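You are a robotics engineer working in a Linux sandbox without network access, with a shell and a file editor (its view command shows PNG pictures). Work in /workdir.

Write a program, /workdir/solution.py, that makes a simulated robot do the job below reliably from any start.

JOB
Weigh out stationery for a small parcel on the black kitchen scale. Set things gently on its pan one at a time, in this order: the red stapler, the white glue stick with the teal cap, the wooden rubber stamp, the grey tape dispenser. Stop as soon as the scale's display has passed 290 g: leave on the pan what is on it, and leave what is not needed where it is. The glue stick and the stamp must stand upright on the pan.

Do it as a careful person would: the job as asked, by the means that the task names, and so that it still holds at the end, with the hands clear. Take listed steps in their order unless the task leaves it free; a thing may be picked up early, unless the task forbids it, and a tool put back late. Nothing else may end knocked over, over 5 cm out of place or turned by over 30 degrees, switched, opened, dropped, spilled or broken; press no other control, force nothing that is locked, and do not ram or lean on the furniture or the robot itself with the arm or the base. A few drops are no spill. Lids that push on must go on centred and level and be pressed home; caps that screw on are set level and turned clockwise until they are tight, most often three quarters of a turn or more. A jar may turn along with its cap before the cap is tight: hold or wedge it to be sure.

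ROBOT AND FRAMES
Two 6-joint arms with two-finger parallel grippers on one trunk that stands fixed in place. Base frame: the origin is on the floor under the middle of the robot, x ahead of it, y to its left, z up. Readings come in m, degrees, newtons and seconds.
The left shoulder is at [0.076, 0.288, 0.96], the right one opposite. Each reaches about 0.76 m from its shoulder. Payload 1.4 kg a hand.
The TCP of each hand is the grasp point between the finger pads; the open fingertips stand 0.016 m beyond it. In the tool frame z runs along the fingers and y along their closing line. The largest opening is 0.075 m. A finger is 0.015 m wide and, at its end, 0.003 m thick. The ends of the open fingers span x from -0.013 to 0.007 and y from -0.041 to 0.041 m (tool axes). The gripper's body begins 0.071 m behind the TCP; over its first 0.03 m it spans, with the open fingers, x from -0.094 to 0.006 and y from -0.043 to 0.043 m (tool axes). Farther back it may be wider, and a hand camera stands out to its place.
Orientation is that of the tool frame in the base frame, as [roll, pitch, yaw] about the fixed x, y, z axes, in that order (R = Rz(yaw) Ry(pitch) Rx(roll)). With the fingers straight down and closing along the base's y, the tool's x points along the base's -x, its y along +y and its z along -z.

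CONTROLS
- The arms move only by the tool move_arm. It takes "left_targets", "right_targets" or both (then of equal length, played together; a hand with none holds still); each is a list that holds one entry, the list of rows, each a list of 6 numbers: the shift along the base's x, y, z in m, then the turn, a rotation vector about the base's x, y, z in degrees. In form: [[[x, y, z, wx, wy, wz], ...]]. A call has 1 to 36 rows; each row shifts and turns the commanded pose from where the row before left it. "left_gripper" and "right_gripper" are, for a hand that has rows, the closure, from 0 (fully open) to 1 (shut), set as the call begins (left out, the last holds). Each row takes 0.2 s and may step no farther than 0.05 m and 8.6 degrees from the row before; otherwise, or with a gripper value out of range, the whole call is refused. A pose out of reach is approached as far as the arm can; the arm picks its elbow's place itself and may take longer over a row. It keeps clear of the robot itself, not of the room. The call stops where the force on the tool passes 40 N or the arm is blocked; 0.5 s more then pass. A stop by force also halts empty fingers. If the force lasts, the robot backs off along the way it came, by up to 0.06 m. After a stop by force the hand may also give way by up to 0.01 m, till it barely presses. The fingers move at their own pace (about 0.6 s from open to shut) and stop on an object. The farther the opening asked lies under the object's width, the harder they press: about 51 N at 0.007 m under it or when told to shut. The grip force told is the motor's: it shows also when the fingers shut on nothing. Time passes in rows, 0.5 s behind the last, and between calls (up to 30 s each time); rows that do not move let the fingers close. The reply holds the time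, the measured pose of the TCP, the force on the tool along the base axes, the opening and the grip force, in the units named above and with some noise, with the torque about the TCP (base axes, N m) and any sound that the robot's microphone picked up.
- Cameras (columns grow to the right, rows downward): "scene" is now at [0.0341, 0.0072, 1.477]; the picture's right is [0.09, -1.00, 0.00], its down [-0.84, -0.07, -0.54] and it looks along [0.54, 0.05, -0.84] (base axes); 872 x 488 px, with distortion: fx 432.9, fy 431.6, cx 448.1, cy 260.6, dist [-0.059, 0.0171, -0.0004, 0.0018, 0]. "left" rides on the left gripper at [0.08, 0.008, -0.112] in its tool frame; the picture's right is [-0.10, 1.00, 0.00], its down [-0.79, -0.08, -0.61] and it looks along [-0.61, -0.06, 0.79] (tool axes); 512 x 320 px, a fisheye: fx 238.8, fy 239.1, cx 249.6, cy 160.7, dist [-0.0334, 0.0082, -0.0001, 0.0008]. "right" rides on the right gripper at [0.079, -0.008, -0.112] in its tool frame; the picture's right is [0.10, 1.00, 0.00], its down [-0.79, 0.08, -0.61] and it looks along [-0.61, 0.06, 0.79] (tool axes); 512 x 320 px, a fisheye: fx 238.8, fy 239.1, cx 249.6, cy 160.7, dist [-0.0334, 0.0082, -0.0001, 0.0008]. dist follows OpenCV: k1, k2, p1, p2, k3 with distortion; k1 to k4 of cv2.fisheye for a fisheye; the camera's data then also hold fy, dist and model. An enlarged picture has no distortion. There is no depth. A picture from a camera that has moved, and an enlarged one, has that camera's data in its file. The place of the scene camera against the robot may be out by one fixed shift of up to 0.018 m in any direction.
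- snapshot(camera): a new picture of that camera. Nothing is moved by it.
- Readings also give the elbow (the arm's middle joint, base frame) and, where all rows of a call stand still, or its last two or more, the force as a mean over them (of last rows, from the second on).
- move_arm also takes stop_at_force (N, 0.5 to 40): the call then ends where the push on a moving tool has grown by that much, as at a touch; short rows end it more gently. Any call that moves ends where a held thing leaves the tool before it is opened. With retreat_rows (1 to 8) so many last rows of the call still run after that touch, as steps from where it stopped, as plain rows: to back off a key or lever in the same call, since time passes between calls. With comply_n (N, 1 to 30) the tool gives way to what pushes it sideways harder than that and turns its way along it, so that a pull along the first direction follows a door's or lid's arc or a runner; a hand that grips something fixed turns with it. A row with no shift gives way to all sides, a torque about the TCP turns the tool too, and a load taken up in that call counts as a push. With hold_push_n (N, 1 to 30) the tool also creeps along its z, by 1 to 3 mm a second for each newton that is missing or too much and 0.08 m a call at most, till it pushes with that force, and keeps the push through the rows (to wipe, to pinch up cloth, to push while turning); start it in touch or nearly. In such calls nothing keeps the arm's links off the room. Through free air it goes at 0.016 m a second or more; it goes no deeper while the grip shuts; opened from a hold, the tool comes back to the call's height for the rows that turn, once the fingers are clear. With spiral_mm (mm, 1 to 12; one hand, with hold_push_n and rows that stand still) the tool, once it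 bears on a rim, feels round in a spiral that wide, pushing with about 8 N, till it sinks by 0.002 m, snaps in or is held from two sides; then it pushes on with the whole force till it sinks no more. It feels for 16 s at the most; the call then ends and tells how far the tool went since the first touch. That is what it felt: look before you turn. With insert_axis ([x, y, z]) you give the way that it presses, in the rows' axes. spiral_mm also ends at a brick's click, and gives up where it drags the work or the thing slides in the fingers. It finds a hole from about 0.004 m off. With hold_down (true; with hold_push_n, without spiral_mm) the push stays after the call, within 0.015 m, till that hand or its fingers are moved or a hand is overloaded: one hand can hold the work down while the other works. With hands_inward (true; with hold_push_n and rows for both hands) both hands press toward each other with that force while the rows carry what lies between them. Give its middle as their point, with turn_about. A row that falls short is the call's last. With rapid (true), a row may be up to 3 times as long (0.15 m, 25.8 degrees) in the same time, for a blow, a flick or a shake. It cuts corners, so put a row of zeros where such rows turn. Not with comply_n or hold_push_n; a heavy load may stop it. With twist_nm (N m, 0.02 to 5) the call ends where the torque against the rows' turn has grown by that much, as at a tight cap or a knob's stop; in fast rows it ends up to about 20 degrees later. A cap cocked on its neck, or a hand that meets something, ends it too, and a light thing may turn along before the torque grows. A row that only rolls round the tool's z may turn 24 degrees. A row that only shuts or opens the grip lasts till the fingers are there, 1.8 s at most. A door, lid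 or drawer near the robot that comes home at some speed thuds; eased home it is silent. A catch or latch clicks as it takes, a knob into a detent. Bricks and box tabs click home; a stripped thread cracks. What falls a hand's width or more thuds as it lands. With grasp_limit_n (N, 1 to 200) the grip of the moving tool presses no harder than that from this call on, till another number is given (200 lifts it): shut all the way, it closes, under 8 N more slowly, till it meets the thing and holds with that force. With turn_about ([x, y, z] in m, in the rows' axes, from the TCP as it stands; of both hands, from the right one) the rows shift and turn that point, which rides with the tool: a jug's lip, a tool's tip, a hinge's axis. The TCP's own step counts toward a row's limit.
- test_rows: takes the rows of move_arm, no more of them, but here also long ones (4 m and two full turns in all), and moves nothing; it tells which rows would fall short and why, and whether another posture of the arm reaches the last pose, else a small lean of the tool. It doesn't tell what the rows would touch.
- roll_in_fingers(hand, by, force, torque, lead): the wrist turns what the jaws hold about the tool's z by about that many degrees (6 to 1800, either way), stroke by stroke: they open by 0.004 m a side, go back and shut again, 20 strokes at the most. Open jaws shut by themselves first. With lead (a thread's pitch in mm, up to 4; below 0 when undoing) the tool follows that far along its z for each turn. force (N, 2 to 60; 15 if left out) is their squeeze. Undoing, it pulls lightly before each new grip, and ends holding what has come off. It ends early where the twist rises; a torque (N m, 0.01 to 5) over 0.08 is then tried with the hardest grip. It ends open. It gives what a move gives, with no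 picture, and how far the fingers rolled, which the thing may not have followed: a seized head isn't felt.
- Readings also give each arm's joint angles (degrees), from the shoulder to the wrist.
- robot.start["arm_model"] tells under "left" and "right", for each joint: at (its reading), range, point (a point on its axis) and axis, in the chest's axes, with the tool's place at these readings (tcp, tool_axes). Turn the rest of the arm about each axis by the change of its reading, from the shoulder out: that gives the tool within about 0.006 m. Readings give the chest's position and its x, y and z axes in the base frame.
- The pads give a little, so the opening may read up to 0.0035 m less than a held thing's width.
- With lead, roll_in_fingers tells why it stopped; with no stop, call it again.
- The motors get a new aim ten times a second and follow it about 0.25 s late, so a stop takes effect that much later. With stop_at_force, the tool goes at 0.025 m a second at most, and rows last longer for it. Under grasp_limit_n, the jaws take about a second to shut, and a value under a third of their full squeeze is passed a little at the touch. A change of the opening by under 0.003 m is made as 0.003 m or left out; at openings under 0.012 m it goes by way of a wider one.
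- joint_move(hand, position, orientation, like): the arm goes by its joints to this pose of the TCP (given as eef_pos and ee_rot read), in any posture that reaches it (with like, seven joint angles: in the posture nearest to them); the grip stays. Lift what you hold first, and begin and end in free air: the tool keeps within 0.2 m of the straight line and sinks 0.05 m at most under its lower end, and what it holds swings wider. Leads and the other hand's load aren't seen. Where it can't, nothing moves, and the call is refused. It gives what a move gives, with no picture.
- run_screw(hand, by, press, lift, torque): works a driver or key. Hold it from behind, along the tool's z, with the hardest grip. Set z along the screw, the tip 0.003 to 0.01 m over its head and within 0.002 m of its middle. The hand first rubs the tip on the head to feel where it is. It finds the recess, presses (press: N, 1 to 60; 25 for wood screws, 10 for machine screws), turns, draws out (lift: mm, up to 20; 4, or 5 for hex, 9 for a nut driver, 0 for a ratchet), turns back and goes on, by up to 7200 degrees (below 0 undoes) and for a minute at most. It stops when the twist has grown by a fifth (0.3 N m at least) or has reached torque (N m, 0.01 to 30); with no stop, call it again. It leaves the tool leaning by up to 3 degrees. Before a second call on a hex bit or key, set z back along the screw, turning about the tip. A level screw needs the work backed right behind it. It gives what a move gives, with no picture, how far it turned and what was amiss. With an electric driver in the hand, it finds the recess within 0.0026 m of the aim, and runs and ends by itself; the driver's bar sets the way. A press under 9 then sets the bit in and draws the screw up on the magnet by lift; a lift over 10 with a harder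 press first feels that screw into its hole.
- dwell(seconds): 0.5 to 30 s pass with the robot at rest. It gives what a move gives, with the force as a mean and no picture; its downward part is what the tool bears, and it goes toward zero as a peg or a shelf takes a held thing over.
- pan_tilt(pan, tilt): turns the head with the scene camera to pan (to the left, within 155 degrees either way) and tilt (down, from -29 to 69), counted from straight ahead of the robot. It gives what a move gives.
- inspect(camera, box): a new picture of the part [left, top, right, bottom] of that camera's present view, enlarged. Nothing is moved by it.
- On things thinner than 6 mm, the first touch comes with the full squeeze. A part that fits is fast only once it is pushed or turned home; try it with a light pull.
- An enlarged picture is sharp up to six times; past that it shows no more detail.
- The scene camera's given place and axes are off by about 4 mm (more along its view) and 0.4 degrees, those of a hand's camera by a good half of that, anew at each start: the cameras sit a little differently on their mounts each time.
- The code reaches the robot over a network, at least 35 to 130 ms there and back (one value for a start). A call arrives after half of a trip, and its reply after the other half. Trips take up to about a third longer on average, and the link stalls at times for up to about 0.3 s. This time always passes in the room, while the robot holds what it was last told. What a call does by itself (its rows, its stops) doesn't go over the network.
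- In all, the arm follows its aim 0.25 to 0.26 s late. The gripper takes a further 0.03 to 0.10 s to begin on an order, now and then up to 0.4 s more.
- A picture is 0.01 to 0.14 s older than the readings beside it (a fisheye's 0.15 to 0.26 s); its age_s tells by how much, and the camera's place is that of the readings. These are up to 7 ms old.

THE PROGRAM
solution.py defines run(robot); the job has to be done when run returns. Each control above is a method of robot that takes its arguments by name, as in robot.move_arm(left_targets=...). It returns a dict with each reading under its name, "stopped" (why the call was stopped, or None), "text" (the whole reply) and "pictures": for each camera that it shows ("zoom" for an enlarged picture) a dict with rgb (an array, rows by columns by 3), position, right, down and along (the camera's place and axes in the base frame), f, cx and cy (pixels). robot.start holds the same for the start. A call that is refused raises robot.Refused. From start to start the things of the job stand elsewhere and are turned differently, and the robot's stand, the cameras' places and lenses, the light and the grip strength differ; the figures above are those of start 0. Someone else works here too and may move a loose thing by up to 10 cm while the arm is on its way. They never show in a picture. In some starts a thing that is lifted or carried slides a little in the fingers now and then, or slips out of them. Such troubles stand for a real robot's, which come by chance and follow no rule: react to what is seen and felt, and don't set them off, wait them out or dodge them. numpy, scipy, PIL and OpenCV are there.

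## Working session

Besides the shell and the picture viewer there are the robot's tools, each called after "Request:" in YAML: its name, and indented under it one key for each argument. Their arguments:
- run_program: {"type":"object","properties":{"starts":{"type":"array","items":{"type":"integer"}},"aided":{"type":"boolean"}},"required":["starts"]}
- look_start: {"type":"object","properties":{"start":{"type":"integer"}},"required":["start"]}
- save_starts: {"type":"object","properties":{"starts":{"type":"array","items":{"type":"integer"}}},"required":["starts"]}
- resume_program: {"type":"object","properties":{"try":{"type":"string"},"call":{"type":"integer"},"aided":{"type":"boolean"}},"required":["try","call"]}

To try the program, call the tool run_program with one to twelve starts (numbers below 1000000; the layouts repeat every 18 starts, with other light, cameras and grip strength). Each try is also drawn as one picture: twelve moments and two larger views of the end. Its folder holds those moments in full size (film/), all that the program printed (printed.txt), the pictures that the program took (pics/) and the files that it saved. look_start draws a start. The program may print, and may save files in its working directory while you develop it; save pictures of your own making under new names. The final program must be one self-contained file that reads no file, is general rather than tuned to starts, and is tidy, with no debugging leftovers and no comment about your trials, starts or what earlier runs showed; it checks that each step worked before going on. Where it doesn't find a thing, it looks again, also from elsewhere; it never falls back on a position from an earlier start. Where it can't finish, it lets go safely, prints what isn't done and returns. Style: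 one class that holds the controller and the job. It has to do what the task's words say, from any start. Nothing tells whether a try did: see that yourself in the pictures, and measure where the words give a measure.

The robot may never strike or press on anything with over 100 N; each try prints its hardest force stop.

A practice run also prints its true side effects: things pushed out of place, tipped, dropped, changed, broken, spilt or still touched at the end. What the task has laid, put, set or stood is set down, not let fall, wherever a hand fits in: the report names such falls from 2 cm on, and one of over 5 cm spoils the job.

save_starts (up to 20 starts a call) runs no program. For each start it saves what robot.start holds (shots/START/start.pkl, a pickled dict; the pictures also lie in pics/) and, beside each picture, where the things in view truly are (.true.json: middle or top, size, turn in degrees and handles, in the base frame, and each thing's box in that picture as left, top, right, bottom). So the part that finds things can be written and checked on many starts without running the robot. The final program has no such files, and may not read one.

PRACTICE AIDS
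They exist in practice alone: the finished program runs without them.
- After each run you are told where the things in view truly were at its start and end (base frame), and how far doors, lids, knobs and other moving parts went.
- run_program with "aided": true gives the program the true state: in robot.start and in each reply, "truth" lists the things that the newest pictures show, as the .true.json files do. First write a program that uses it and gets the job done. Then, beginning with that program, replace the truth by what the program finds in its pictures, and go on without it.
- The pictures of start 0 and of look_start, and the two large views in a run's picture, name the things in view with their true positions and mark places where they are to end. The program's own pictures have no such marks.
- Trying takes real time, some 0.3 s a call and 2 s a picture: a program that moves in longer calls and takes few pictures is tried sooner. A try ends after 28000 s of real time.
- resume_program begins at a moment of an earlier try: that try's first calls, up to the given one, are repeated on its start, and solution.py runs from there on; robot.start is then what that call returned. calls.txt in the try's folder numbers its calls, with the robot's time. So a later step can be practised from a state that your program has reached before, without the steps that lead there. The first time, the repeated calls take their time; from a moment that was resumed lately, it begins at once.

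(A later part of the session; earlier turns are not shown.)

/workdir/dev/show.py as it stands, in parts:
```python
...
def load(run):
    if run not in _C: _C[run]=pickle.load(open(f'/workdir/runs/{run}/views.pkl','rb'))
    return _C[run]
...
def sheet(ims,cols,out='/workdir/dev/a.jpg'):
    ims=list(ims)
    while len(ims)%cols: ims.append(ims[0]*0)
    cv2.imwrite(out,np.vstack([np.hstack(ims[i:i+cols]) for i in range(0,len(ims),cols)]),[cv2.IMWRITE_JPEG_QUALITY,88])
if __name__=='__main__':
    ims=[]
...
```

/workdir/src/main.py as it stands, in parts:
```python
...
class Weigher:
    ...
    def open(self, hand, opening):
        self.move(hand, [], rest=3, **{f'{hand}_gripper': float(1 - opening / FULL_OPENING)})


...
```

```bash
cd /workdir && for r in 2163 2182 2207; do echo == $r; grep -E "PLAN|carry|!!|STAGED|find stapler|recognise.*stapler|RELEASE|STOPPED|test_rows" runs/015_start$r/log.txt | cut -c1-170 | awk '!(/no way/ && n++>4)' | head -75; done
```

```text
== 2163
   4.0    recognise #7 stapler at [ 515. -270.  772.] m0.89 v1.00 s135 (0.540 -0.233 0.747 yaw -136 lean 0.1)
   4.0   find stapler 
  53.7 PLAN stapler right (0.540 -0.233 0.747 yaw -136 lean 0.1) heading 44 tilt 25 0.1s
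  69.8   carry (0.541 -0.234 0.764 yaw -136 lean 0.9) vs truth [-2.5 -3.5] yaw 0 tilt 1 -> scale (0.018 -0.040 0.018 yaw 180 lean 0.0) 14 top 38
  69.8 STAGED ['drop', 'stapler', 0.004]
  75.5 !! deliver staged slip
  80.5    recognise #68 stapler at [ 565. -235.  772.] m0.64 v1.00 s97 (0.543 -0.185 0.765 yaw -176 lean 89.6)
  80.5    recognise #69 stapler at [ 665. -510.  772.] m0.26 v1.00 s36 (0.669 -0.479 0.766 yaw 152 lean 90.1)
  80.5    recognise #70 stapler at [ 705. -615.  772.] m0.27 v1.00 s41 (0.680 -0.646 0.748 yaw 83 lean 0.0)
  80.5   find stapler vs truth [ -1.  -13.3] yaw -0 tilt 91
  80.5 PLAN stapler right (0.543 -0.185 0.765 yaw -176 lean 89.6) heading 4 tilt 15 0.8s
 101.1   carry (0.542 -0.186 0.781 yaw -177 lean 85.7) vs truth [-0.6 -7.2] yaw 5 tilt 92 -> scale (-0.154 -0.062 0.021 yaw 120 lean 85.7) 19 top 36
 106.1   carry (0.451 -0.155 0.808 yaw 151 lean 85.2) vs truth [-3.9 -4.7] yaw 4 tilt 91 -> scale (-0.154 -0.062 0.021 yaw 120 lean 85.7) 11 top 36
 111.8   carry (0.349 -0.127 0.789 yaw 120 lean 84.9) vs truth [-8.4 -1.1] yaw 4 tilt 91 -> scale (-0.154 -0.062 0.021 yaw 120 lean 85.7) 3 top 18
 117.3 RELEASE right
 127.4    recognise #111 stapler at [ 320. -175.  772.] m0.79 v1.00 s119 (0.348 -0.125 0.766 yaw 122 lean 89.7)
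 127.4   find stapler vs truth [-12.4  -4.1] yaw -1 tilt 91
 127.4 PLAN stapler left (0.348 -0.125 0.766 yaw 122 lean 89.7) heading -58 tilt 55 1.7s
 150.7   carry (0.346 -0.132 0.783 yaw 120 lean 90.2) vs truth [-6.9 -9. ] yaw 2 tilt 92 -> scale (-0.129 -0.137 0.009 yaw 180 lean 27.0) 17 top 19
 157.8   carry (0.362 -0.168 0.789 yaw 155 lean 57.9) vs truth [ -3.9 -12.1] yaw 1 tilt 60 -> scale (-0.129 -0.137 0.009 yaw 180 lean 27.0) 9 top 19
 164.3   carry (0.377 -0.201 0.772 yaw -178 lean 28.5) vs truth [ -0.3 -11.2] yaw 1 tilt 31 -> scale (-0.129 -0.137 0.009 yaw 180 lean 27.0) 3 top 18
 168.8 RELEASE left
 179.2    recognise #153 stapler at [ 395. -270.  772.] m0.75 v1.00 s113 (0.371 -0.220 0.765 yaw 177 lean 89.8)
 179.2   find stapler vs truth [ -3.5 -12.8] yaw -0 tilt 91
 179.2 PLAN stapler right (0.371 -0.220 0.765 yaw 177 lean 89.8) heading -3 tilt 15 1.2s
 196.1   carry (0.372 -0.219 0.782 yaw 175 lean 85.5) vs truth [ 0.5 -6.1] yaw 3 tilt 92 -> scale (-0.154 -0.062 0.021 yaw 120 lean 85.5) 12 top 18
 204.5   carry (0.351 -0.126 0.787 yaw 120 lean 84.9) vs truth [-8.  -2.7] yaw 3 tilt 92 -> scale (-0.154 -0.062 0.021 yaw 120 lean 85.5) 3 top 18
 208.8 RELEASE right
 218.8    recognise #188 stapler at [ 325. -180.  772.] m0.78 v1.00 s118 (0.348 -0.123 0.766 yaw 123 lean 89.6)
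 218.8   find stapler vs truth [-12.5  -3.7] yaw -1 tilt 91
 218.8 PLAN stapler left (0.348 -0.123 0.766 yaw 123 lean 89.6) heading -57 tilt 55 2.0s
 245.8   carry (0.345 -0.120 0.783 yaw 128 lean 90.6) vs truth [-9.  -3.3] yaw 5 tilt 92 -> scale (-0.129 -0.137 0.009 yaw 180 lean 27.0) 17 top 19
 252.9   carry (0.361 -0.162 0.786 yaw 159 lean 57.6) vs truth [-9.1 -8.8] yaw 5 tilt 61 -> scale (-0.129 -0.137 0.009 yaw 180 lean 27.0) 9 top 19
 257.9   carry (0.377 -0.200 0.771 yaw -179 lean 28.8) vs truth [-8.  -9.7] yaw 2 tilt 32 -> scale (-0.129 -0.137 0.009 yaw 180 lean 27.0) 3 top 18
 270.1 RELEASE left
 280.1    recognise #242 stapler at [ 405. -265.  772.] m0.77 v1.00 s116 (0.379 -0.213 0.765 yaw 177 lean 89.8)
 280.1   find stapler vs truth [ -2.9 -13.3] yaw 0 tilt 91
 280.1 PLAN stapler right (0.379 -0.213 0.765 yaw 177 lean 89.8) heading -3 tilt 15 1.2s
 295.7   carry (0.378 -0.213 0.779 yaw 175 lean 85.5) vs truth [-2.1 -6.4] yaw 3 tilt 92 -> scale (-0.154 -0.062 0.021 yaw 120 lean 85.5) 12 top 18
 304.2   carry (0.352 -0.126 0.788 yaw 120 lean 84.9) vs truth [-8.6 -0. ] yaw 3 tilt 91 -> scale (-0.154 -0.062 0.021 yaw 120 lean 85.5) 3 top 18
 309.4 RELEASE right
 319.5    recognise #277 stapler at [ 320. -175.  772.] m0.79 v1.00 s119 (0.349 -0.126 0.766 yaw 122 lean 89.7)
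 319.5   find stapler vs truth [-12.4  -4.2] yaw -1 tilt 91
 319.5 PLAN stapler left (0.349 -0.126 0.766 yaw 122 lean 89.7) heading -58 tilt 55 2.1s
 343.2   carry (0.346 -0.123 0.782 yaw 128 lean 90.8) vs truth [-8.2 -4.5] yaw 6 tilt 92 -> scale (-0.129 -0.137 0.009 yaw 180 lean 27.0) 17 top 19
 350.4   carry (0.362 -0.165 0.787 yaw 159 lean 57.6) vs truth [-7.8 -8.8] yaw 5 tilt 60 -> scale (-0.129 -0.137 0.009 yaw 180 lean 27.0) 9 top 19
 355.3   carry (0.377 -0.201 0.772 yaw -179 lean 28.8) vs truth [ -5.9 -10.1] yaw 1 tilt 32 -> scale (-0.129 -0.137 0.009 yaw 180 lean 27.0) 3 top 18
 367.7 RELEASE left
 377.7    recognise #329 stapler at [ 405. -260.  772.] m0.68 v1.00 s103 (0.379 -0.211 0.765 yaw -178 lean 89.3)
 377.7   find stapler vs truth [ -2.1 -12.9] yaw -0 tilt 91
 377.7 PLAN stapler right (0.379 -0.211 0.765 yaw -178 lean 89.3) heading 2 tilt 15 1.4s
 396.1   carry (0.379 -0.211 0.782 yaw -180 lean 85.7) vs truth [-1.7 -5.9] yaw 3 tilt 92 -> scale (-0.154 -0.062 0.021 yaw 120 lean 85.7) 13 top 18
 405.7   carry (0.351 -0.127 0.787 yaw 120 lean 85.2) vs truth [-8.2 -0.9] yaw 4 tilt 91 -> scale (-0.154 -0.062 0.021 yaw 120 lean 85.7) 3 top 18
 411.6 RELEASE right
 421.9    recognise #368 stapler at [ 290. -110.  772.] m0.78 v1.00 s118 (0.348 -0.126 0.766 yaw 121 lean 89.6)
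 421.9   find stapler vs truth [-12.8  -3. ] yaw -1 tilt 91
 421.9 PLAN stapler left (0.348 -0.126 0.766 yaw 121 lean 89.6) heading -59 tilt 55 2.2s
 433.6    recognise #377 stapler at [ 300. -140.  772.] m0.80 v0.90 s72 (0.342 -0.121 0.770 yaw 121 lean 89.3)
 433.6   find stapler vs truth [-19.2   2.7] yaw -1 tilt 91
 448.4   carry (0.346 -0.134 0.782 yaw 119 lean 90.2) vs truth [-5.6 -8.8] yaw 3 tilt 92 -> scale (-0.129 -0.137 0.009 yaw 180 lean 27.0) 17 top 21
 455.5   carry (0.365 -0.172 0.792 yaw 155 lean 57.6) vs truth [ -3.4 -11.8] yaw 2 tilt 61 -> scale (-0.129 -0.137 0.009 yaw 180 lean 27.0) 9 top 19
 462.0   carry (0.376 -0.200 0.775 yaw -178 lean 28.6) vs truth [ -1.7 -11.7] yaw 0 tilt 31 -> scale (-0.129 -0.137 0.009 yaw 180 lean 27.0) 3 top 18
 472.3 RELEASE left
 482.3    recognise #418 stapler at [ 390. -270.  772.] m0.76 v1.00 s114 (0.373 -0.223 0.766 yaw -175 lean 84.1)
 482.3   find stapler vs truth [ -1.8 -12.6] yaw -1 tilt 91
 482.3 PLAN stapler right (0.373 -0.223 0.766 yaw -175 lean 84.1) heading 5 tilt 25 0.5s
 499.6   carry (0.376 -0.223 0.780 yaw -175 lean 86.9) vs truth [ 1.9 -6.6] yaw 5 tilt 92 -> scale (-0.029 -0.162 0.009 yaw 180 lean 27.0) 13 top 18
 508.8   carry (0.479 -0.220 0.769 yaw -178 lean 29.2) vs truth [ 0.1 -5.5] yaw 1 tilt 35 -> scale (-0.029 -0.162 0.009 yaw 180 lean 27.0) 3 top 18
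 510.6   carry (0.477 -0.225 0.775 yaw 180 lean 26.7) vs truth [-0.3 -6.3] yaw 1 tilt 32 -> scale (-0.029 -0.162 0.009 yaw 180 lean 27.0) 3 top 18
 518.5 RELEASE right
 529.5    recognise #459 stapler at [ 430. -220.  772.] m0.90 v1.00 s137 (0.470 -0.216 0.748 yaw -180 lean 0.1)
 529.5   find stapler vs truth [-5.2  0.7] yaw 0 tilt 0
 529.5 PLAN stapler right (0.470 -0.216 0.748 yaw -180 lean 0.1) heading 0 tilt 25 0.1s
 544.9   carry (0.470 -0.217 0.763 yaw -180 lean 0.8) vs truth [-2.9 -0.1] yaw -1 tilt 1 -> scale (0.018 -0.040 0.018 yaw 180 lean 0.0) 13 top 38
 549.3   carry (0.523 -0.105 0.784 yaw -180 lean 0.4) vs truth [-3.6  0.9] yaw 0 tilt 2 -> scale (0.018 -0.040 0.018 yaw 180 lean 0.0) 3 top 38
== 2182
   5.2    recognise #7 stapler at [ 410. -320.  771.] m0.89 v1.00 s135 (0.442 -0.329 0.747 yaw 160 lean 0.0)
   5.2   find stapler vs truth [-4.4  1.9] yaw -0 tilt 0
  55.8 PLAN stapler right (0.442 -0.329 0.747 yaw 160 lean 0.0) heading -20 tilt 20 0.1s
  75.2   carry (0.446 -0.330 0.765 yaw 160 lean 1.3) vs truth [-2.8  1.2] yaw -0 tilt 1 -> scale (0.018 -0.040 0.018 yaw 180 lean 0.0) 14 top 38
  75.2 STAGED ['drop', 'stapler', 0.012]
  80.0 !! deliver staged slip
  84.5    recognise #67 stapler at [ 485. -360.  771.] m0.66 v1.00 s99 (0.482 -0.309 0.765 yaw 168 lean 89.8)
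  84.5   find stapler vs truth [ -4.6 -12.3] yaw 0 tilt 91
  84.5 PLAN stapler right (0.482 -0.309 0.765 yaw 168 lean 89.8) heading -12 tilt 20 1.0s
 103.7   carry (0.479 -0.310 0.781 yaw 167 lean 85.6) vs truth [-2.1 -7.7] yaw 4 tilt 91 -> scale (-0.170 -0.035 0.021 yaw 120 lean 85.6) 15 top 36
 111.0   carry (0.356 -0.228 0.794 yaw 120 lean 85.7) vs truth [-6.2 -3.2] yaw 3 tilt 92 -> scale (-0.170 -0.035 0.021 yaw 120 lean 85.6) 3 top 18
 112.9   carry (0.350 -0.226 0.785 yaw 120 lean 85.4) vs truth [-5.8 -3.4] yaw 4 tilt 91 -> scale (-0.170 -0.035 0.021 yaw 120 lean 85.6) 3 top 18
 118.1 RELEASE right
 128.6    recognise #104 stapler at [ 315. -270.  771.] m0.62 v1.00 s94 (0.345 -0.224 0.766 yaw 121 lean 89.1)
 128.6    recognise #105 stapler at [ 290. -210.  771.] m0.66 v1.00 s99 (0.346 -0.224 0.766 yaw 121 lean 89.0)
 128.6   find stapler vs truth [-12.9  -4.6] yaw -1 tilt 91
 128.6 PLAN stapler left (0.346 -0.224 0.766 yaw 121 lean 89.0) heading -59 tilt 55 1.7s
 138.4    recognise #111 stapler at [ 315. -270.  771.] m0.89 v0.84 s62 (0.354 -0.246 0.771 yaw 124 lean 108.1)
 138.4   find stapler vs truth [ -2.7 -26.9] yaw 2 tilt 91
 138.4 !! take no way to move the stapler
 143.9    recognise #114 stapler at [ 315. -270.  771.] m0.63 v1.00 s96 (0.345 -0.224 0.766 yaw 121 lean 89.0)
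 143.9    recognise #115 stapler at [ 290. -210.  771.] m0.64 v1.00 s97 (0.346 -0.224 0.766 yaw 121 lean 89.1)
 143.9    recognise #116 stapler at [ 670. -600.  771.] m0.26 v1.00 s39 (0.698 -0.645 0.765 yaw 171 lean 90.0)
 143.9   find stapler vs truth [-12.9  -4.6] yaw -1 tilt 91
 143.9 PLAN stapler left (0.346 -0.224 0.766 yaw 121 lean 89.1) heading -59 tilt 55 1.7s
 154.3    recognise #122 stapler at [ 320. -280.  771.] m0.89 v0.84 s59 (0.354 -0.246 0.770 yaw 123 lean 107.5)
 154.3   find stapler vs truth [ -2.7 -26.8] yaw 1 tilt 91
 154.3 !! take no way to move the stapler
 159.8    recognise #125 stapler at [ 315. -270.  771.] m0.63 v1.00 s95 (0.345 -0.224 0.766 yaw 121 lean 89.0)
 159.8    recognise #126 stapler at [ 290. -210.  771.] m0.65 v1.00 s99 (0.346 -0.225 0.766 yaw 121 lean 89.1)
 159.8   find stapler vs truth [-12.9  -4.7] yaw -1 tilt 91
 159.8 PLAN stapler left (0.346 -0.225 0.766 yaw 121 lean 89.1) heading -59 tilt 55 1.8s
 169.9    recognise #132 stapler at [ 315. -270.  771.] m0.84 v0.87 s58 (0.354 -0.248 0.771 yaw 124 lean 107.9)
 169.9   find stapler vs truth [ -2.1 -28.1] yaw 2 tilt 91
 169.9 !! take no way to move the stapler
 175.3    recognise #135 stapler at [ 315. -270.  771.] m0.63 v1.00 s96 (0.345 -0.224 0.766 yaw 121 lean 89.0)
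 175.3    recognise #136 stapler at [ 290. -210.  771.] m0.66 v1.00 s99 (0.346 -0.225 0.766 yaw 121 lean 89.1)
 175.3   find stapler vs truth [-12.9  -4.7] yaw -1 tilt 91
 175.3 PLAN stapler left (0.346 -0.225 0.766 yaw 121 lean 89.1) heading -59 tilt 55 1.9s
 192.9    recognise #150 stapler at [ 335. -300.  771.] m0.50 v0.89 s49 (0.252 -0.259 0.768 yaw 96 lean 89.7)
 192.9   find stapler LOST
 192.9 !! close_in the stapler is not where it was
 192.9 !! take the stapler is not where it was
 200.4    recognise #154 stapler at [ 315. -270.  771.] m0.64 v1.00 s96 (0.345 -0.224 0.766 yaw 121 lean 89.1)
 200.4    recognise #155 stapler at [ 290. -210.  771.] m0.66 v1.00 s99 (0.345 -0.224 0.766 yaw 121 lean 89.0)
 200.4   find stapler vs truth [-12.9  -4.5] yaw -1 tilt 91
 200.4 PLAN stapler left (0.345 -0.224 0.766 yaw 121 lean 89.0) heading -59 tilt 55 1.8s
 210.6    recognise #161 stapler at [ 320. -280.  771.] m0.89 v0.82 s58 (0.355 -0.250 0.770 yaw 124 lean 109.3)
 210.6   find stapler vs truth [ -1.  -29.8] yaw 2 tilt 91
 210.6 !! take no way to move the stapler
 216.1    recognise #164 stapler at [ 315. -270.  771.] m0.63 v1.00 s95 (0.345 -0.224 0.766 yaw 121 lean 89.0)
 216.1    recognise #165 stapler at [ 290. -210.  771.] m0.65 v1.00 s98 (0.346 -0.225 0.766 yaw 121 lean 89.1)
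 216.1    recognise #166 stapler at [ 665. -595.  771.] m0.26 v1.00 s39 (0.695 -0.644 0.766 yaw 169 lean 90.0)
 216.1   find stapler vs truth [-12.9  -4.6] yaw -1 tilt 91
 216.1 PLAN stapler left (0.346 -0.225 0.766 yaw 121 lean 89.1) heading -59 tilt 55 1.8s
 226.7    recognise #172 stapler at [ 320. -280.  771.] m0.90 v0.84 s59 (0.356 -0.253 0.767 yaw 123 lean 108.4)
 226.7   find stapler vs truth [ -0.1 -33.1] yaw 1 tilt 91
 226.7 !! take no way to move the stapler
 232.3    recognise #175 stapler at [ 315. -270.  771.] m0.63 v1.00 s95 (0.345 -0.224 0.766 yaw 121 lean 89.0)
 232.3    recognise #176 stapler at [ 290. -210.  771.] m0.65 v1.00 s98 (0.346 -0.224 0.766 yaw 121 lean 89.1)
 232.3    recognise #177 stapler at [ 665. -595.  771.] m0.26 v1.00 s39 (0.695 -0.644 0.766 yaw 169 lean 90.0)
 232.3   find stapler vs truth [-12.9  -4.6] yaw -1 tilt 91
 232.3 PLAN stapler left (0.346 -0.224 0.766 yaw 121 lean 89.1) heading -59 tilt 55 1.8s
 243.1    recognise #183 stapler at [ 315. -270.  771.] m0.84 v0.89 s61 (0.361 -0.259 0.772 yaw -71 lean 104.6)
 243.1   find stapler vs truth [  0.1 -32.3] yaw 167 tilt 91
 248.7    recognise #186 stapler at [ 315. -270.  771.] m0.63 v1.00 s95 (0.345 -0.224 0.766 yaw 121 lean 89.0)
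 248.7    recognise #187 stapler at [ 290. -210.  771.] m0.66 v1.00 s100 (0.345 -0.224 0.766 yaw 121 lean 89.1)
 248.7   find stapler vs truth [-12.9  -4.6] yaw -1 tilt 91
 248.7 PLAN stapler left (0.345 -0.224 0.766 yaw 121 lean 89.1) heading -59 tilt 55 1.9s
 258.9    recognise #193 stapler at [ 320. -280.  771.] m0.86 v0.84 s56 (0.355 -0.248 0.769 yaw 123 lean 107.7)
 258.9   find stapler vs truth [ -2.1 -28.4] yaw 1 tilt 91
 264.4    recognise #196 stapler at [ 315. -270.  771.] m0.63 v1.00 s95 (0.345 -0.224 0.766 yaw 121 lean 89.1)
 264.4    recognise #197 stapler at [ 290. -210.  771.] m0.66 v1.00 s100 (0.346 -0.224 0.766 yaw 121 lean 89.1)
 264.4   find stapler vs truth [-12.9  -4.6] yaw -1 tilt 91
 264.4 PLAN stapler left (0.346 -0.224 0.766 yaw 121 lean 89.1) heading -59 tilt 55 1.9s
== 2207
   4.6    recognise #7 stapler at [ 445. -335.  774.] m0.88 v1.00 s133 (0.464 -0.295 0.750 yaw -129 lean 0.2)
   4.6   find stapler 
  66.0 PLAN stapler right (0.464 -0.295 0.750 yaw -129 lean 0.2) heading 51 tilt 20 0.1s
  83.9   carry (0.465 -0.295 0.765 yaw -128 lean 0.2) vs truth [-2.8 -1.7] yaw -0 tilt 1 -> scale (0.018 -0.040 0.018 yaw 180 lean 0.0) 20 top 38
  83.9 STAGED ['drop', 'stapler', 0.008]
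  90.9 !! deliver staged slip
  96.0    recognise #72 stapler at [ 540. -230.  774.] m0.73 v1.00 s111 (0.522 -0.182 0.768 yaw -172 lean 85.9)
  96.0   find stapler vs truth [ -1.9 -12.9] yaw -0 tilt 91
  96.0 PLAN stapler right (0.522 -0.182 0.768 yaw -172 lean 85.9) heading 8 tilt 25 0.5s
 117.7   carry (0.523 -0.181 0.778 yaw -174 lean 86.1) vs truth [ 1.4 -6.6] yaw -0 tilt 91 -> scale (-0.036 -0.165 0.009 yaw -180 lean 27.0) 13 top 18
 127.1   carry (0.480 -0.221 0.775 yaw -178 lean 29.1) vs truth [ 0.4 -5.3] yaw -1 tilt 34 -> scale (-0.036 -0.165 0.009 yaw -180 lean 27.0) 3 top 18
 128.9   carry (0.476 -0.225 0.776 yaw 180 lean 26.9) vs truth [-0.9 -5.2] yaw -1 tilt 32 -> scale (-0.036 -0.165 0.009 yaw -180 lean 27.0) 3 top 18
 134.2 RELEASE right
 145.1    recognise #112 stapler at [ 435. -225.  774.] m0.91 v1.00 s138 (0.470 -0.217 0.750 yaw -174 lean 0.1)
 145.1   find stapler vs truth [-5.2  0. ] yaw 0 tilt 0
 145.1 PLAN stapler right (0.470 -0.217 0.750 yaw -174 lean 0.1) heading 6 tilt 25 0.1s
 163.3   carry (0.471 -0.217 0.764 yaw -175 lean 0.7) vs truth [-3.6  1.9] yaw -1 tilt 0 -> scale (0.018 -0.040 0.018 yaw 180 lean 0.0) 13 top 38
 167.5   carry (0.533 -0.104 0.785 yaw -180 lean 2.9) vs truth [-4.6  0.6] yaw -1 tilt 2 -> scale (0.018 -0.040 0.018 yaw 180 lean 0.0) 3 top 38
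 169.5   carry (0.531 -0.100 0.788 yaw 179 lean 0.5) vs truth [-3.3  0.5] yaw -1 tilt 1 -> scale (0.018 -0.040 0.018 yaw 180 lean 0.0) 3 top 38
 174.1 RELEASE right
 181.4    recognise #147 stapler at [ 500. -100.  774.] m0.90 v1.00 s136 (0.529 -0.098 0.767 yaw -180 lean 0.2)
 181.4   find stapler vs truth [-4.6  0.1] yaw 0 tilt 0
 195.6 PLAN glue stick right (0.344 -0.002 0.748 yaw 23 lean 0.5) heading 30 tilt 40 0.7s
 215.2   carry (0.345 -0.002 0.769 yaw 22 lean 0.8) vs truth [ 1.5 -0.5] yaw -122 tilt 0 -> scale (0.058 0.030 0.018 yaw 10 lean 0.0) 21 top 38
 219.0   carry (0.444 -0.013 0.786 yaw 17 lean 0.5) vs truth [-0.4 -0. ] yaw -122 tilt 0 -> scale (0.058 0.030 0.018 yaw 10 lean 0.0) 13 top 38
 223.0   carry (0.569 -0.029 0.788 yaw 10 lean 0.5) vs truth [ 0.  -0.5] yaw -122 tilt 1 -> scale (0.058 0.030 0.018 yaw 10 lean 0.0) 3 top 38
 236.4 RELEASE right
 258.1 PLAN rubber stamp left (0.358 0.151 0.749 yaw 91 lean 0.3) heading -105 tilt 30 0.3s
 274.7   carry (0.355 0.150 0.765 yaw 90 lean 2.0) vs truth [ 0.2 -0.4] yaw -2 tilt 0 -> scale (-0.012 0.040 0.018 yaw 180 lean 0.0) 21 top 38
 279.8   carry (0.419 0.075 0.782 yaw 131 lean 1.1) vs truth [ 0.4 -2. ] yaw -1 tilt 2 -> scale (-0.012 0.040 0.018 yaw 180 lean 0.0) 13 top 38
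 286.2   carry (0.500 -0.018 0.791 yaw -180 lean 1.1) vs truth [0.2 0.3] yaw -1 tilt 2 -> scale (-0.012 0.040 0.018 yaw 180 lean 0.0) 3 top 38
 296.1 RELEASE left
```

```bash
cd /workdir && awk '($1>=164.3 && $1<=175) || ($1>=257.9 && $1<=276) || ($1>=510.6 && $1<=525)' runs/015_start2163/log.txt | grep -v "fit #\|sight\|recog\|find" | cut -c1-170; ls runs/015_start2163/pics | wc -l; ls runs/015_start2163/film; python3 - <<'EOF'
import pickle,cv2,numpy as np
exec(open('/workdir/dev/show.py').read().split("if __name__")[0])
V,R=load('015_start2163')
ids=[i for i in V if 136<=i<=150 or 436<=i<=456]
print([(i,V[i]['name']) for i in ids])
ims=[]
for i in ids:
    v=V[i]
    if v['name']!='scene':
        im=cv2.imdecode(v['rgb'],1)[:,:,::-1].copy(); im=cv2.resize(im,(420,320)); cv2.putText(im,str(i),(4,16),0,0.6,(0,255,255),2); ims.append(im)
sheet(ims,3)
EOF
```

```text
 164.3    move left 9 [ 369. -203.  806.] miss [1.0 -2.0 -2.1 | 1.5 -1.0 2.0] w 46.9 f 22 F [-0.7, 2.9, 0.4]
 164.3   carry (0.377 -0.201 0.772 yaw -178 lean 28.5) vs truth [ -0.3 -11.2] yaw 1 tilt 31 -> scale (-0.129 -0.137 0.009 yaw 180 lean 27.0) 3 top 18
 164.3 LOWER left
 166.4    move left 1 [ 367. -202.  795.] miss [-0.5 -1.1 0.5 | 0.1 0.0 0.1] w 46.9 f 22 F [0.3, -0.7, 0.0]
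 167.2    move left 1 [ 368. -200.  793.] miss [-0.3 0.7 -0.0 | 0.0 0.1 0.1] w 46.9 f 22 F [0.1, -0.9, 1.7]
 168.0    move left 1 [ 367. -199.  789.] miss [-0.6 1.3 -2.4 | 0.3 0.2 -0.1] w 46.9 f 22 F [-1.4, 2.7, 2.8]
 168.8    move left 1 [ 368. -202.  788.] miss [0.5 -1.0 1.3 | -0.2 -0.1 0.0] w 46.9 f 22 F [-4.0, 4.7, 3.6]
 168.8 RELEASE left
 170.2    move left 0 [ 369. -205.  795.] miss [0.8 -3.9 8.8 | -2.0 -0.7 0.1] w 68.9 f 0 F [-1.9, 3.4, 0.0]
 172.4    move left 1 [ 352. -195.  812.] miss [40.4 -28.3 6.8 | -3.5 -1.5 0.3] w 68.9 f 0 F [1.9, -2.4, -2.9]
 174.6    move left 1 [ 352. -197.  955.] miss [0.3 -1.6 1.9 | -0.5 -0.1 -0.1] w 68.9 f 0 F [0.2, 0.8, -4.1]
 257.9    move left 9 [ 370. -200.  805.] miss [1.4 -1.6 -3.5 | 1.8 -0.6 1.6] w 47.5 f 21 F [-0.7, 2.4, 1.1]
 257.9   carry (0.377 -0.200 0.771 yaw -179 lean 28.8) vs truth [-8.  -9.7] yaw 2 tilt 32 -> scale (-0.129 -0.137 0.009 yaw 180 lean 27.0) 3 top 18
 257.9 LOWER left
 260.0    move left 1 [ 368. -200.  796.] miss [-0.3 -1.0 0.5 | -0.0 0.2 0.4] w 47.5 f 22 F [0.2, -1.0, 0.3]
 260.8    move left 1 [ 369. -199.  794.] miss [-0.1 -0.2 0.5 | -0.2 0.1 0.2] w 47.5 f 22 F [0.1, -1.2, -0.5]
 261.6    move left 1 [ 370. -199.  792.] miss [0.8 0.3 -0.3 | 0.2 -0.0 -0.3] w 47.5 f 22 F [-1.7, 2.7, 3.1]
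 262.3    move left 1 [ 369. -200.  792.] miss [0.0 -0.5 1.5 | -0.4 0.2 0.2] w 47.3 f 22 F [-1.1, 2.1, 0.3]
 263.2    move left 1 [ 369. -200.  791.] miss [0.4 -0.6 1.8 | -0.6 -0.3 -0.0] w 47.3 f 21 F [-1.8, 3.8, 3.1]
 264.1    move left 1 [ 369. -201.  792.] miss [-0.3 -1.4 2.9 | -0.6 -0.3 -0.0] w 47.3 f 21 F [-1.1, 2.3, -2.4]
 264.9    move left 1 [ 371. -199.  792.] miss [1.7 -0.2 1.8 | -0.6 -0.3 -0.0] w 47.3 f 21 F [1.0, -2.6, -5.0]
 265.6    move left 1 [ 368. -200.  792.] miss [-0.5 -0.6 2.0 | -0.3 0.2 0.3] w 47.3 f 21 F [3.0, -4.4, -5.7]
 266.4    move left 1 [ 369. -199.  791.] miss [0.7 0.1 1.3 | -0.1 -0.1 -0.1] w 47.3 f 21 F [0.7, -1.6, -0.1]
 267.2    move left 1 [ 368. -199.  791.] miss [-1.1 -0.2 2.0 | -0.1 -0.1 -0.1] w 47.3 f 22 F [-0.9, 2.3, 1.6]
 268.0    move left 1 [ 370. -199.  790.] miss [1.3 0.3 1.2 | -0.2 0.1 0.1] w 47.3 f 21 F [-0.5, 1.0, -1.5]
 268.8    move left 1 [ 368. -200.  790.] miss [-0.6 -0.8 1.7 | -0.3 -0.2 -0.0] w 47.3 f 20 F [-0.5, 3.6, 2.4]
 270.1    move left 1 [ 369. -200.  789.] miss [0.6 -1.1 1.0 | -0.2 -0.1 0.1] w 47.1 f 22 F [-1.6, 1.9, 0.9]
 270.1 RELEASE left
 271.6    move left 0 [ 370. -201.  791.] miss [0.9 -1.7 3.5 | -0.9 -0.5 0.1] w 69.1 f 1 F [-1.1, 2.1, 1.3]
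 273.3    move left 1 [ 357. -189.  791.] miss [45.3 -24.5 -15.9 | 0.5 -0.3 0.4] w 69.1 f 0 F [2.2, -3.6, -5.2]
 275.5    move left 1 [ 357. -193.  958.] miss [-0.1 -3.2 8.8 | -1.7 -0.7 -0.3] w 69.1 f 0 F [0.0, 0.2, -2.8]
 510.6    move right 3 [ 473. -224.  810.] miss [1.6 0.5 0.6 | -0.3 0.1 -0.3] w 47.7 f 21 F [-1.8, -2.0, -1.2]
 510.6   carry (0.477 -0.225 0.775 yaw 180 lean 26.7) vs truth [-0.3 -6.3] yaw 1 tilt 32 -> scale (-0.029 -0.162 0.009 yaw 180 lean 27.0) 3 top 18
 510.6 LOWER right
 512.3    move right 1 [ 472. -225.  799.] miss [0.8 -0.3 2.2 | -0.0 -0.1 -0.1] w 47.7 f 21 F [-0.4, 0.2, -0.5]
 513.3    move right 1 [ 472. -225.  797.] miss [0.1 -0.5 0.2 | -0.1 0.1 0.0] w 47.7 f 21 F [0.2, -0.1, -0.1]
 514.1    move right 1 [ 471. -225.  795.] miss [-0.8 -0.2 -0.2 | -0.1 0.1 -0.1] w 47.7 f 20 F [-1.1, -1.4, -0.1]
 514.9    move right 1 [ 472. -225.  793.] miss [0.7 -0.4 0.3 | 0.0 -0.3 -0.2] w 47.7 f 21 F [-3.0, -1.8, -0.5]
 515.6    move right 1 [ 472. -224.  792.] miss [0.6 0.9 1.5 | -0.0 -0.2 0.1] w 47.7 f 21 F [-0.4, -0.7, 0.0]
 516.4    move right 1 [ 472. -224.  792.] miss [0.9 0.3 1.6 | -0.0 -0.2 0.1] w 47.7 f 20 F [1.1, 1.7, -0.5]
 517.7    move right 1 [ 472. -225.  791.] miss [0.5 -0.0 1.3 | -0.3 0.1 -0.1] w 47.5 f 23 F [-2.4, -2.4, 0.4]
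 518.5    move right 1 [ 471. -226.  789.] miss [-0.1 -1.3 -0.0 | -0.3 -0.2 0.1] w 47.5 f 22 F [3.6, 4.0, -1.7]
 518.5 RELEASE right
 520.1    move right 0 [ 470. -228.  792.] miss [-1.2 -3.0 2.2 | -1.6 -0.2 0.1] w 69.3 f 0 F [-0.5, -0.1, -0.1]
 524.5    move right 1 [ 439. -176.  823.] miss [0.8 -2.9 1.0 | -0.3 -0.3 -0.1] w 69.5 f 0 F [-0.7, -3.2, -1.1]
538
00_0s.png
01_20s.png
02_60s.png
03_87s.png
04_112s.png
05_158s.png
06_204s.png
07_287s.png
08_357s.png
09_456s.png
10_627s.png
11_672s.png
[(136, 'scene'), (137, 'scene'), (138, 'left'), (140, 'scene'), (141, 'scene'), (142, 'left'), (147, 'left'), (436, 'scene'), (437, 'right'), (440, 'scene'), (441, 'right'), (443, 'scene'), (444, 'right'), (453, 'right')]
```

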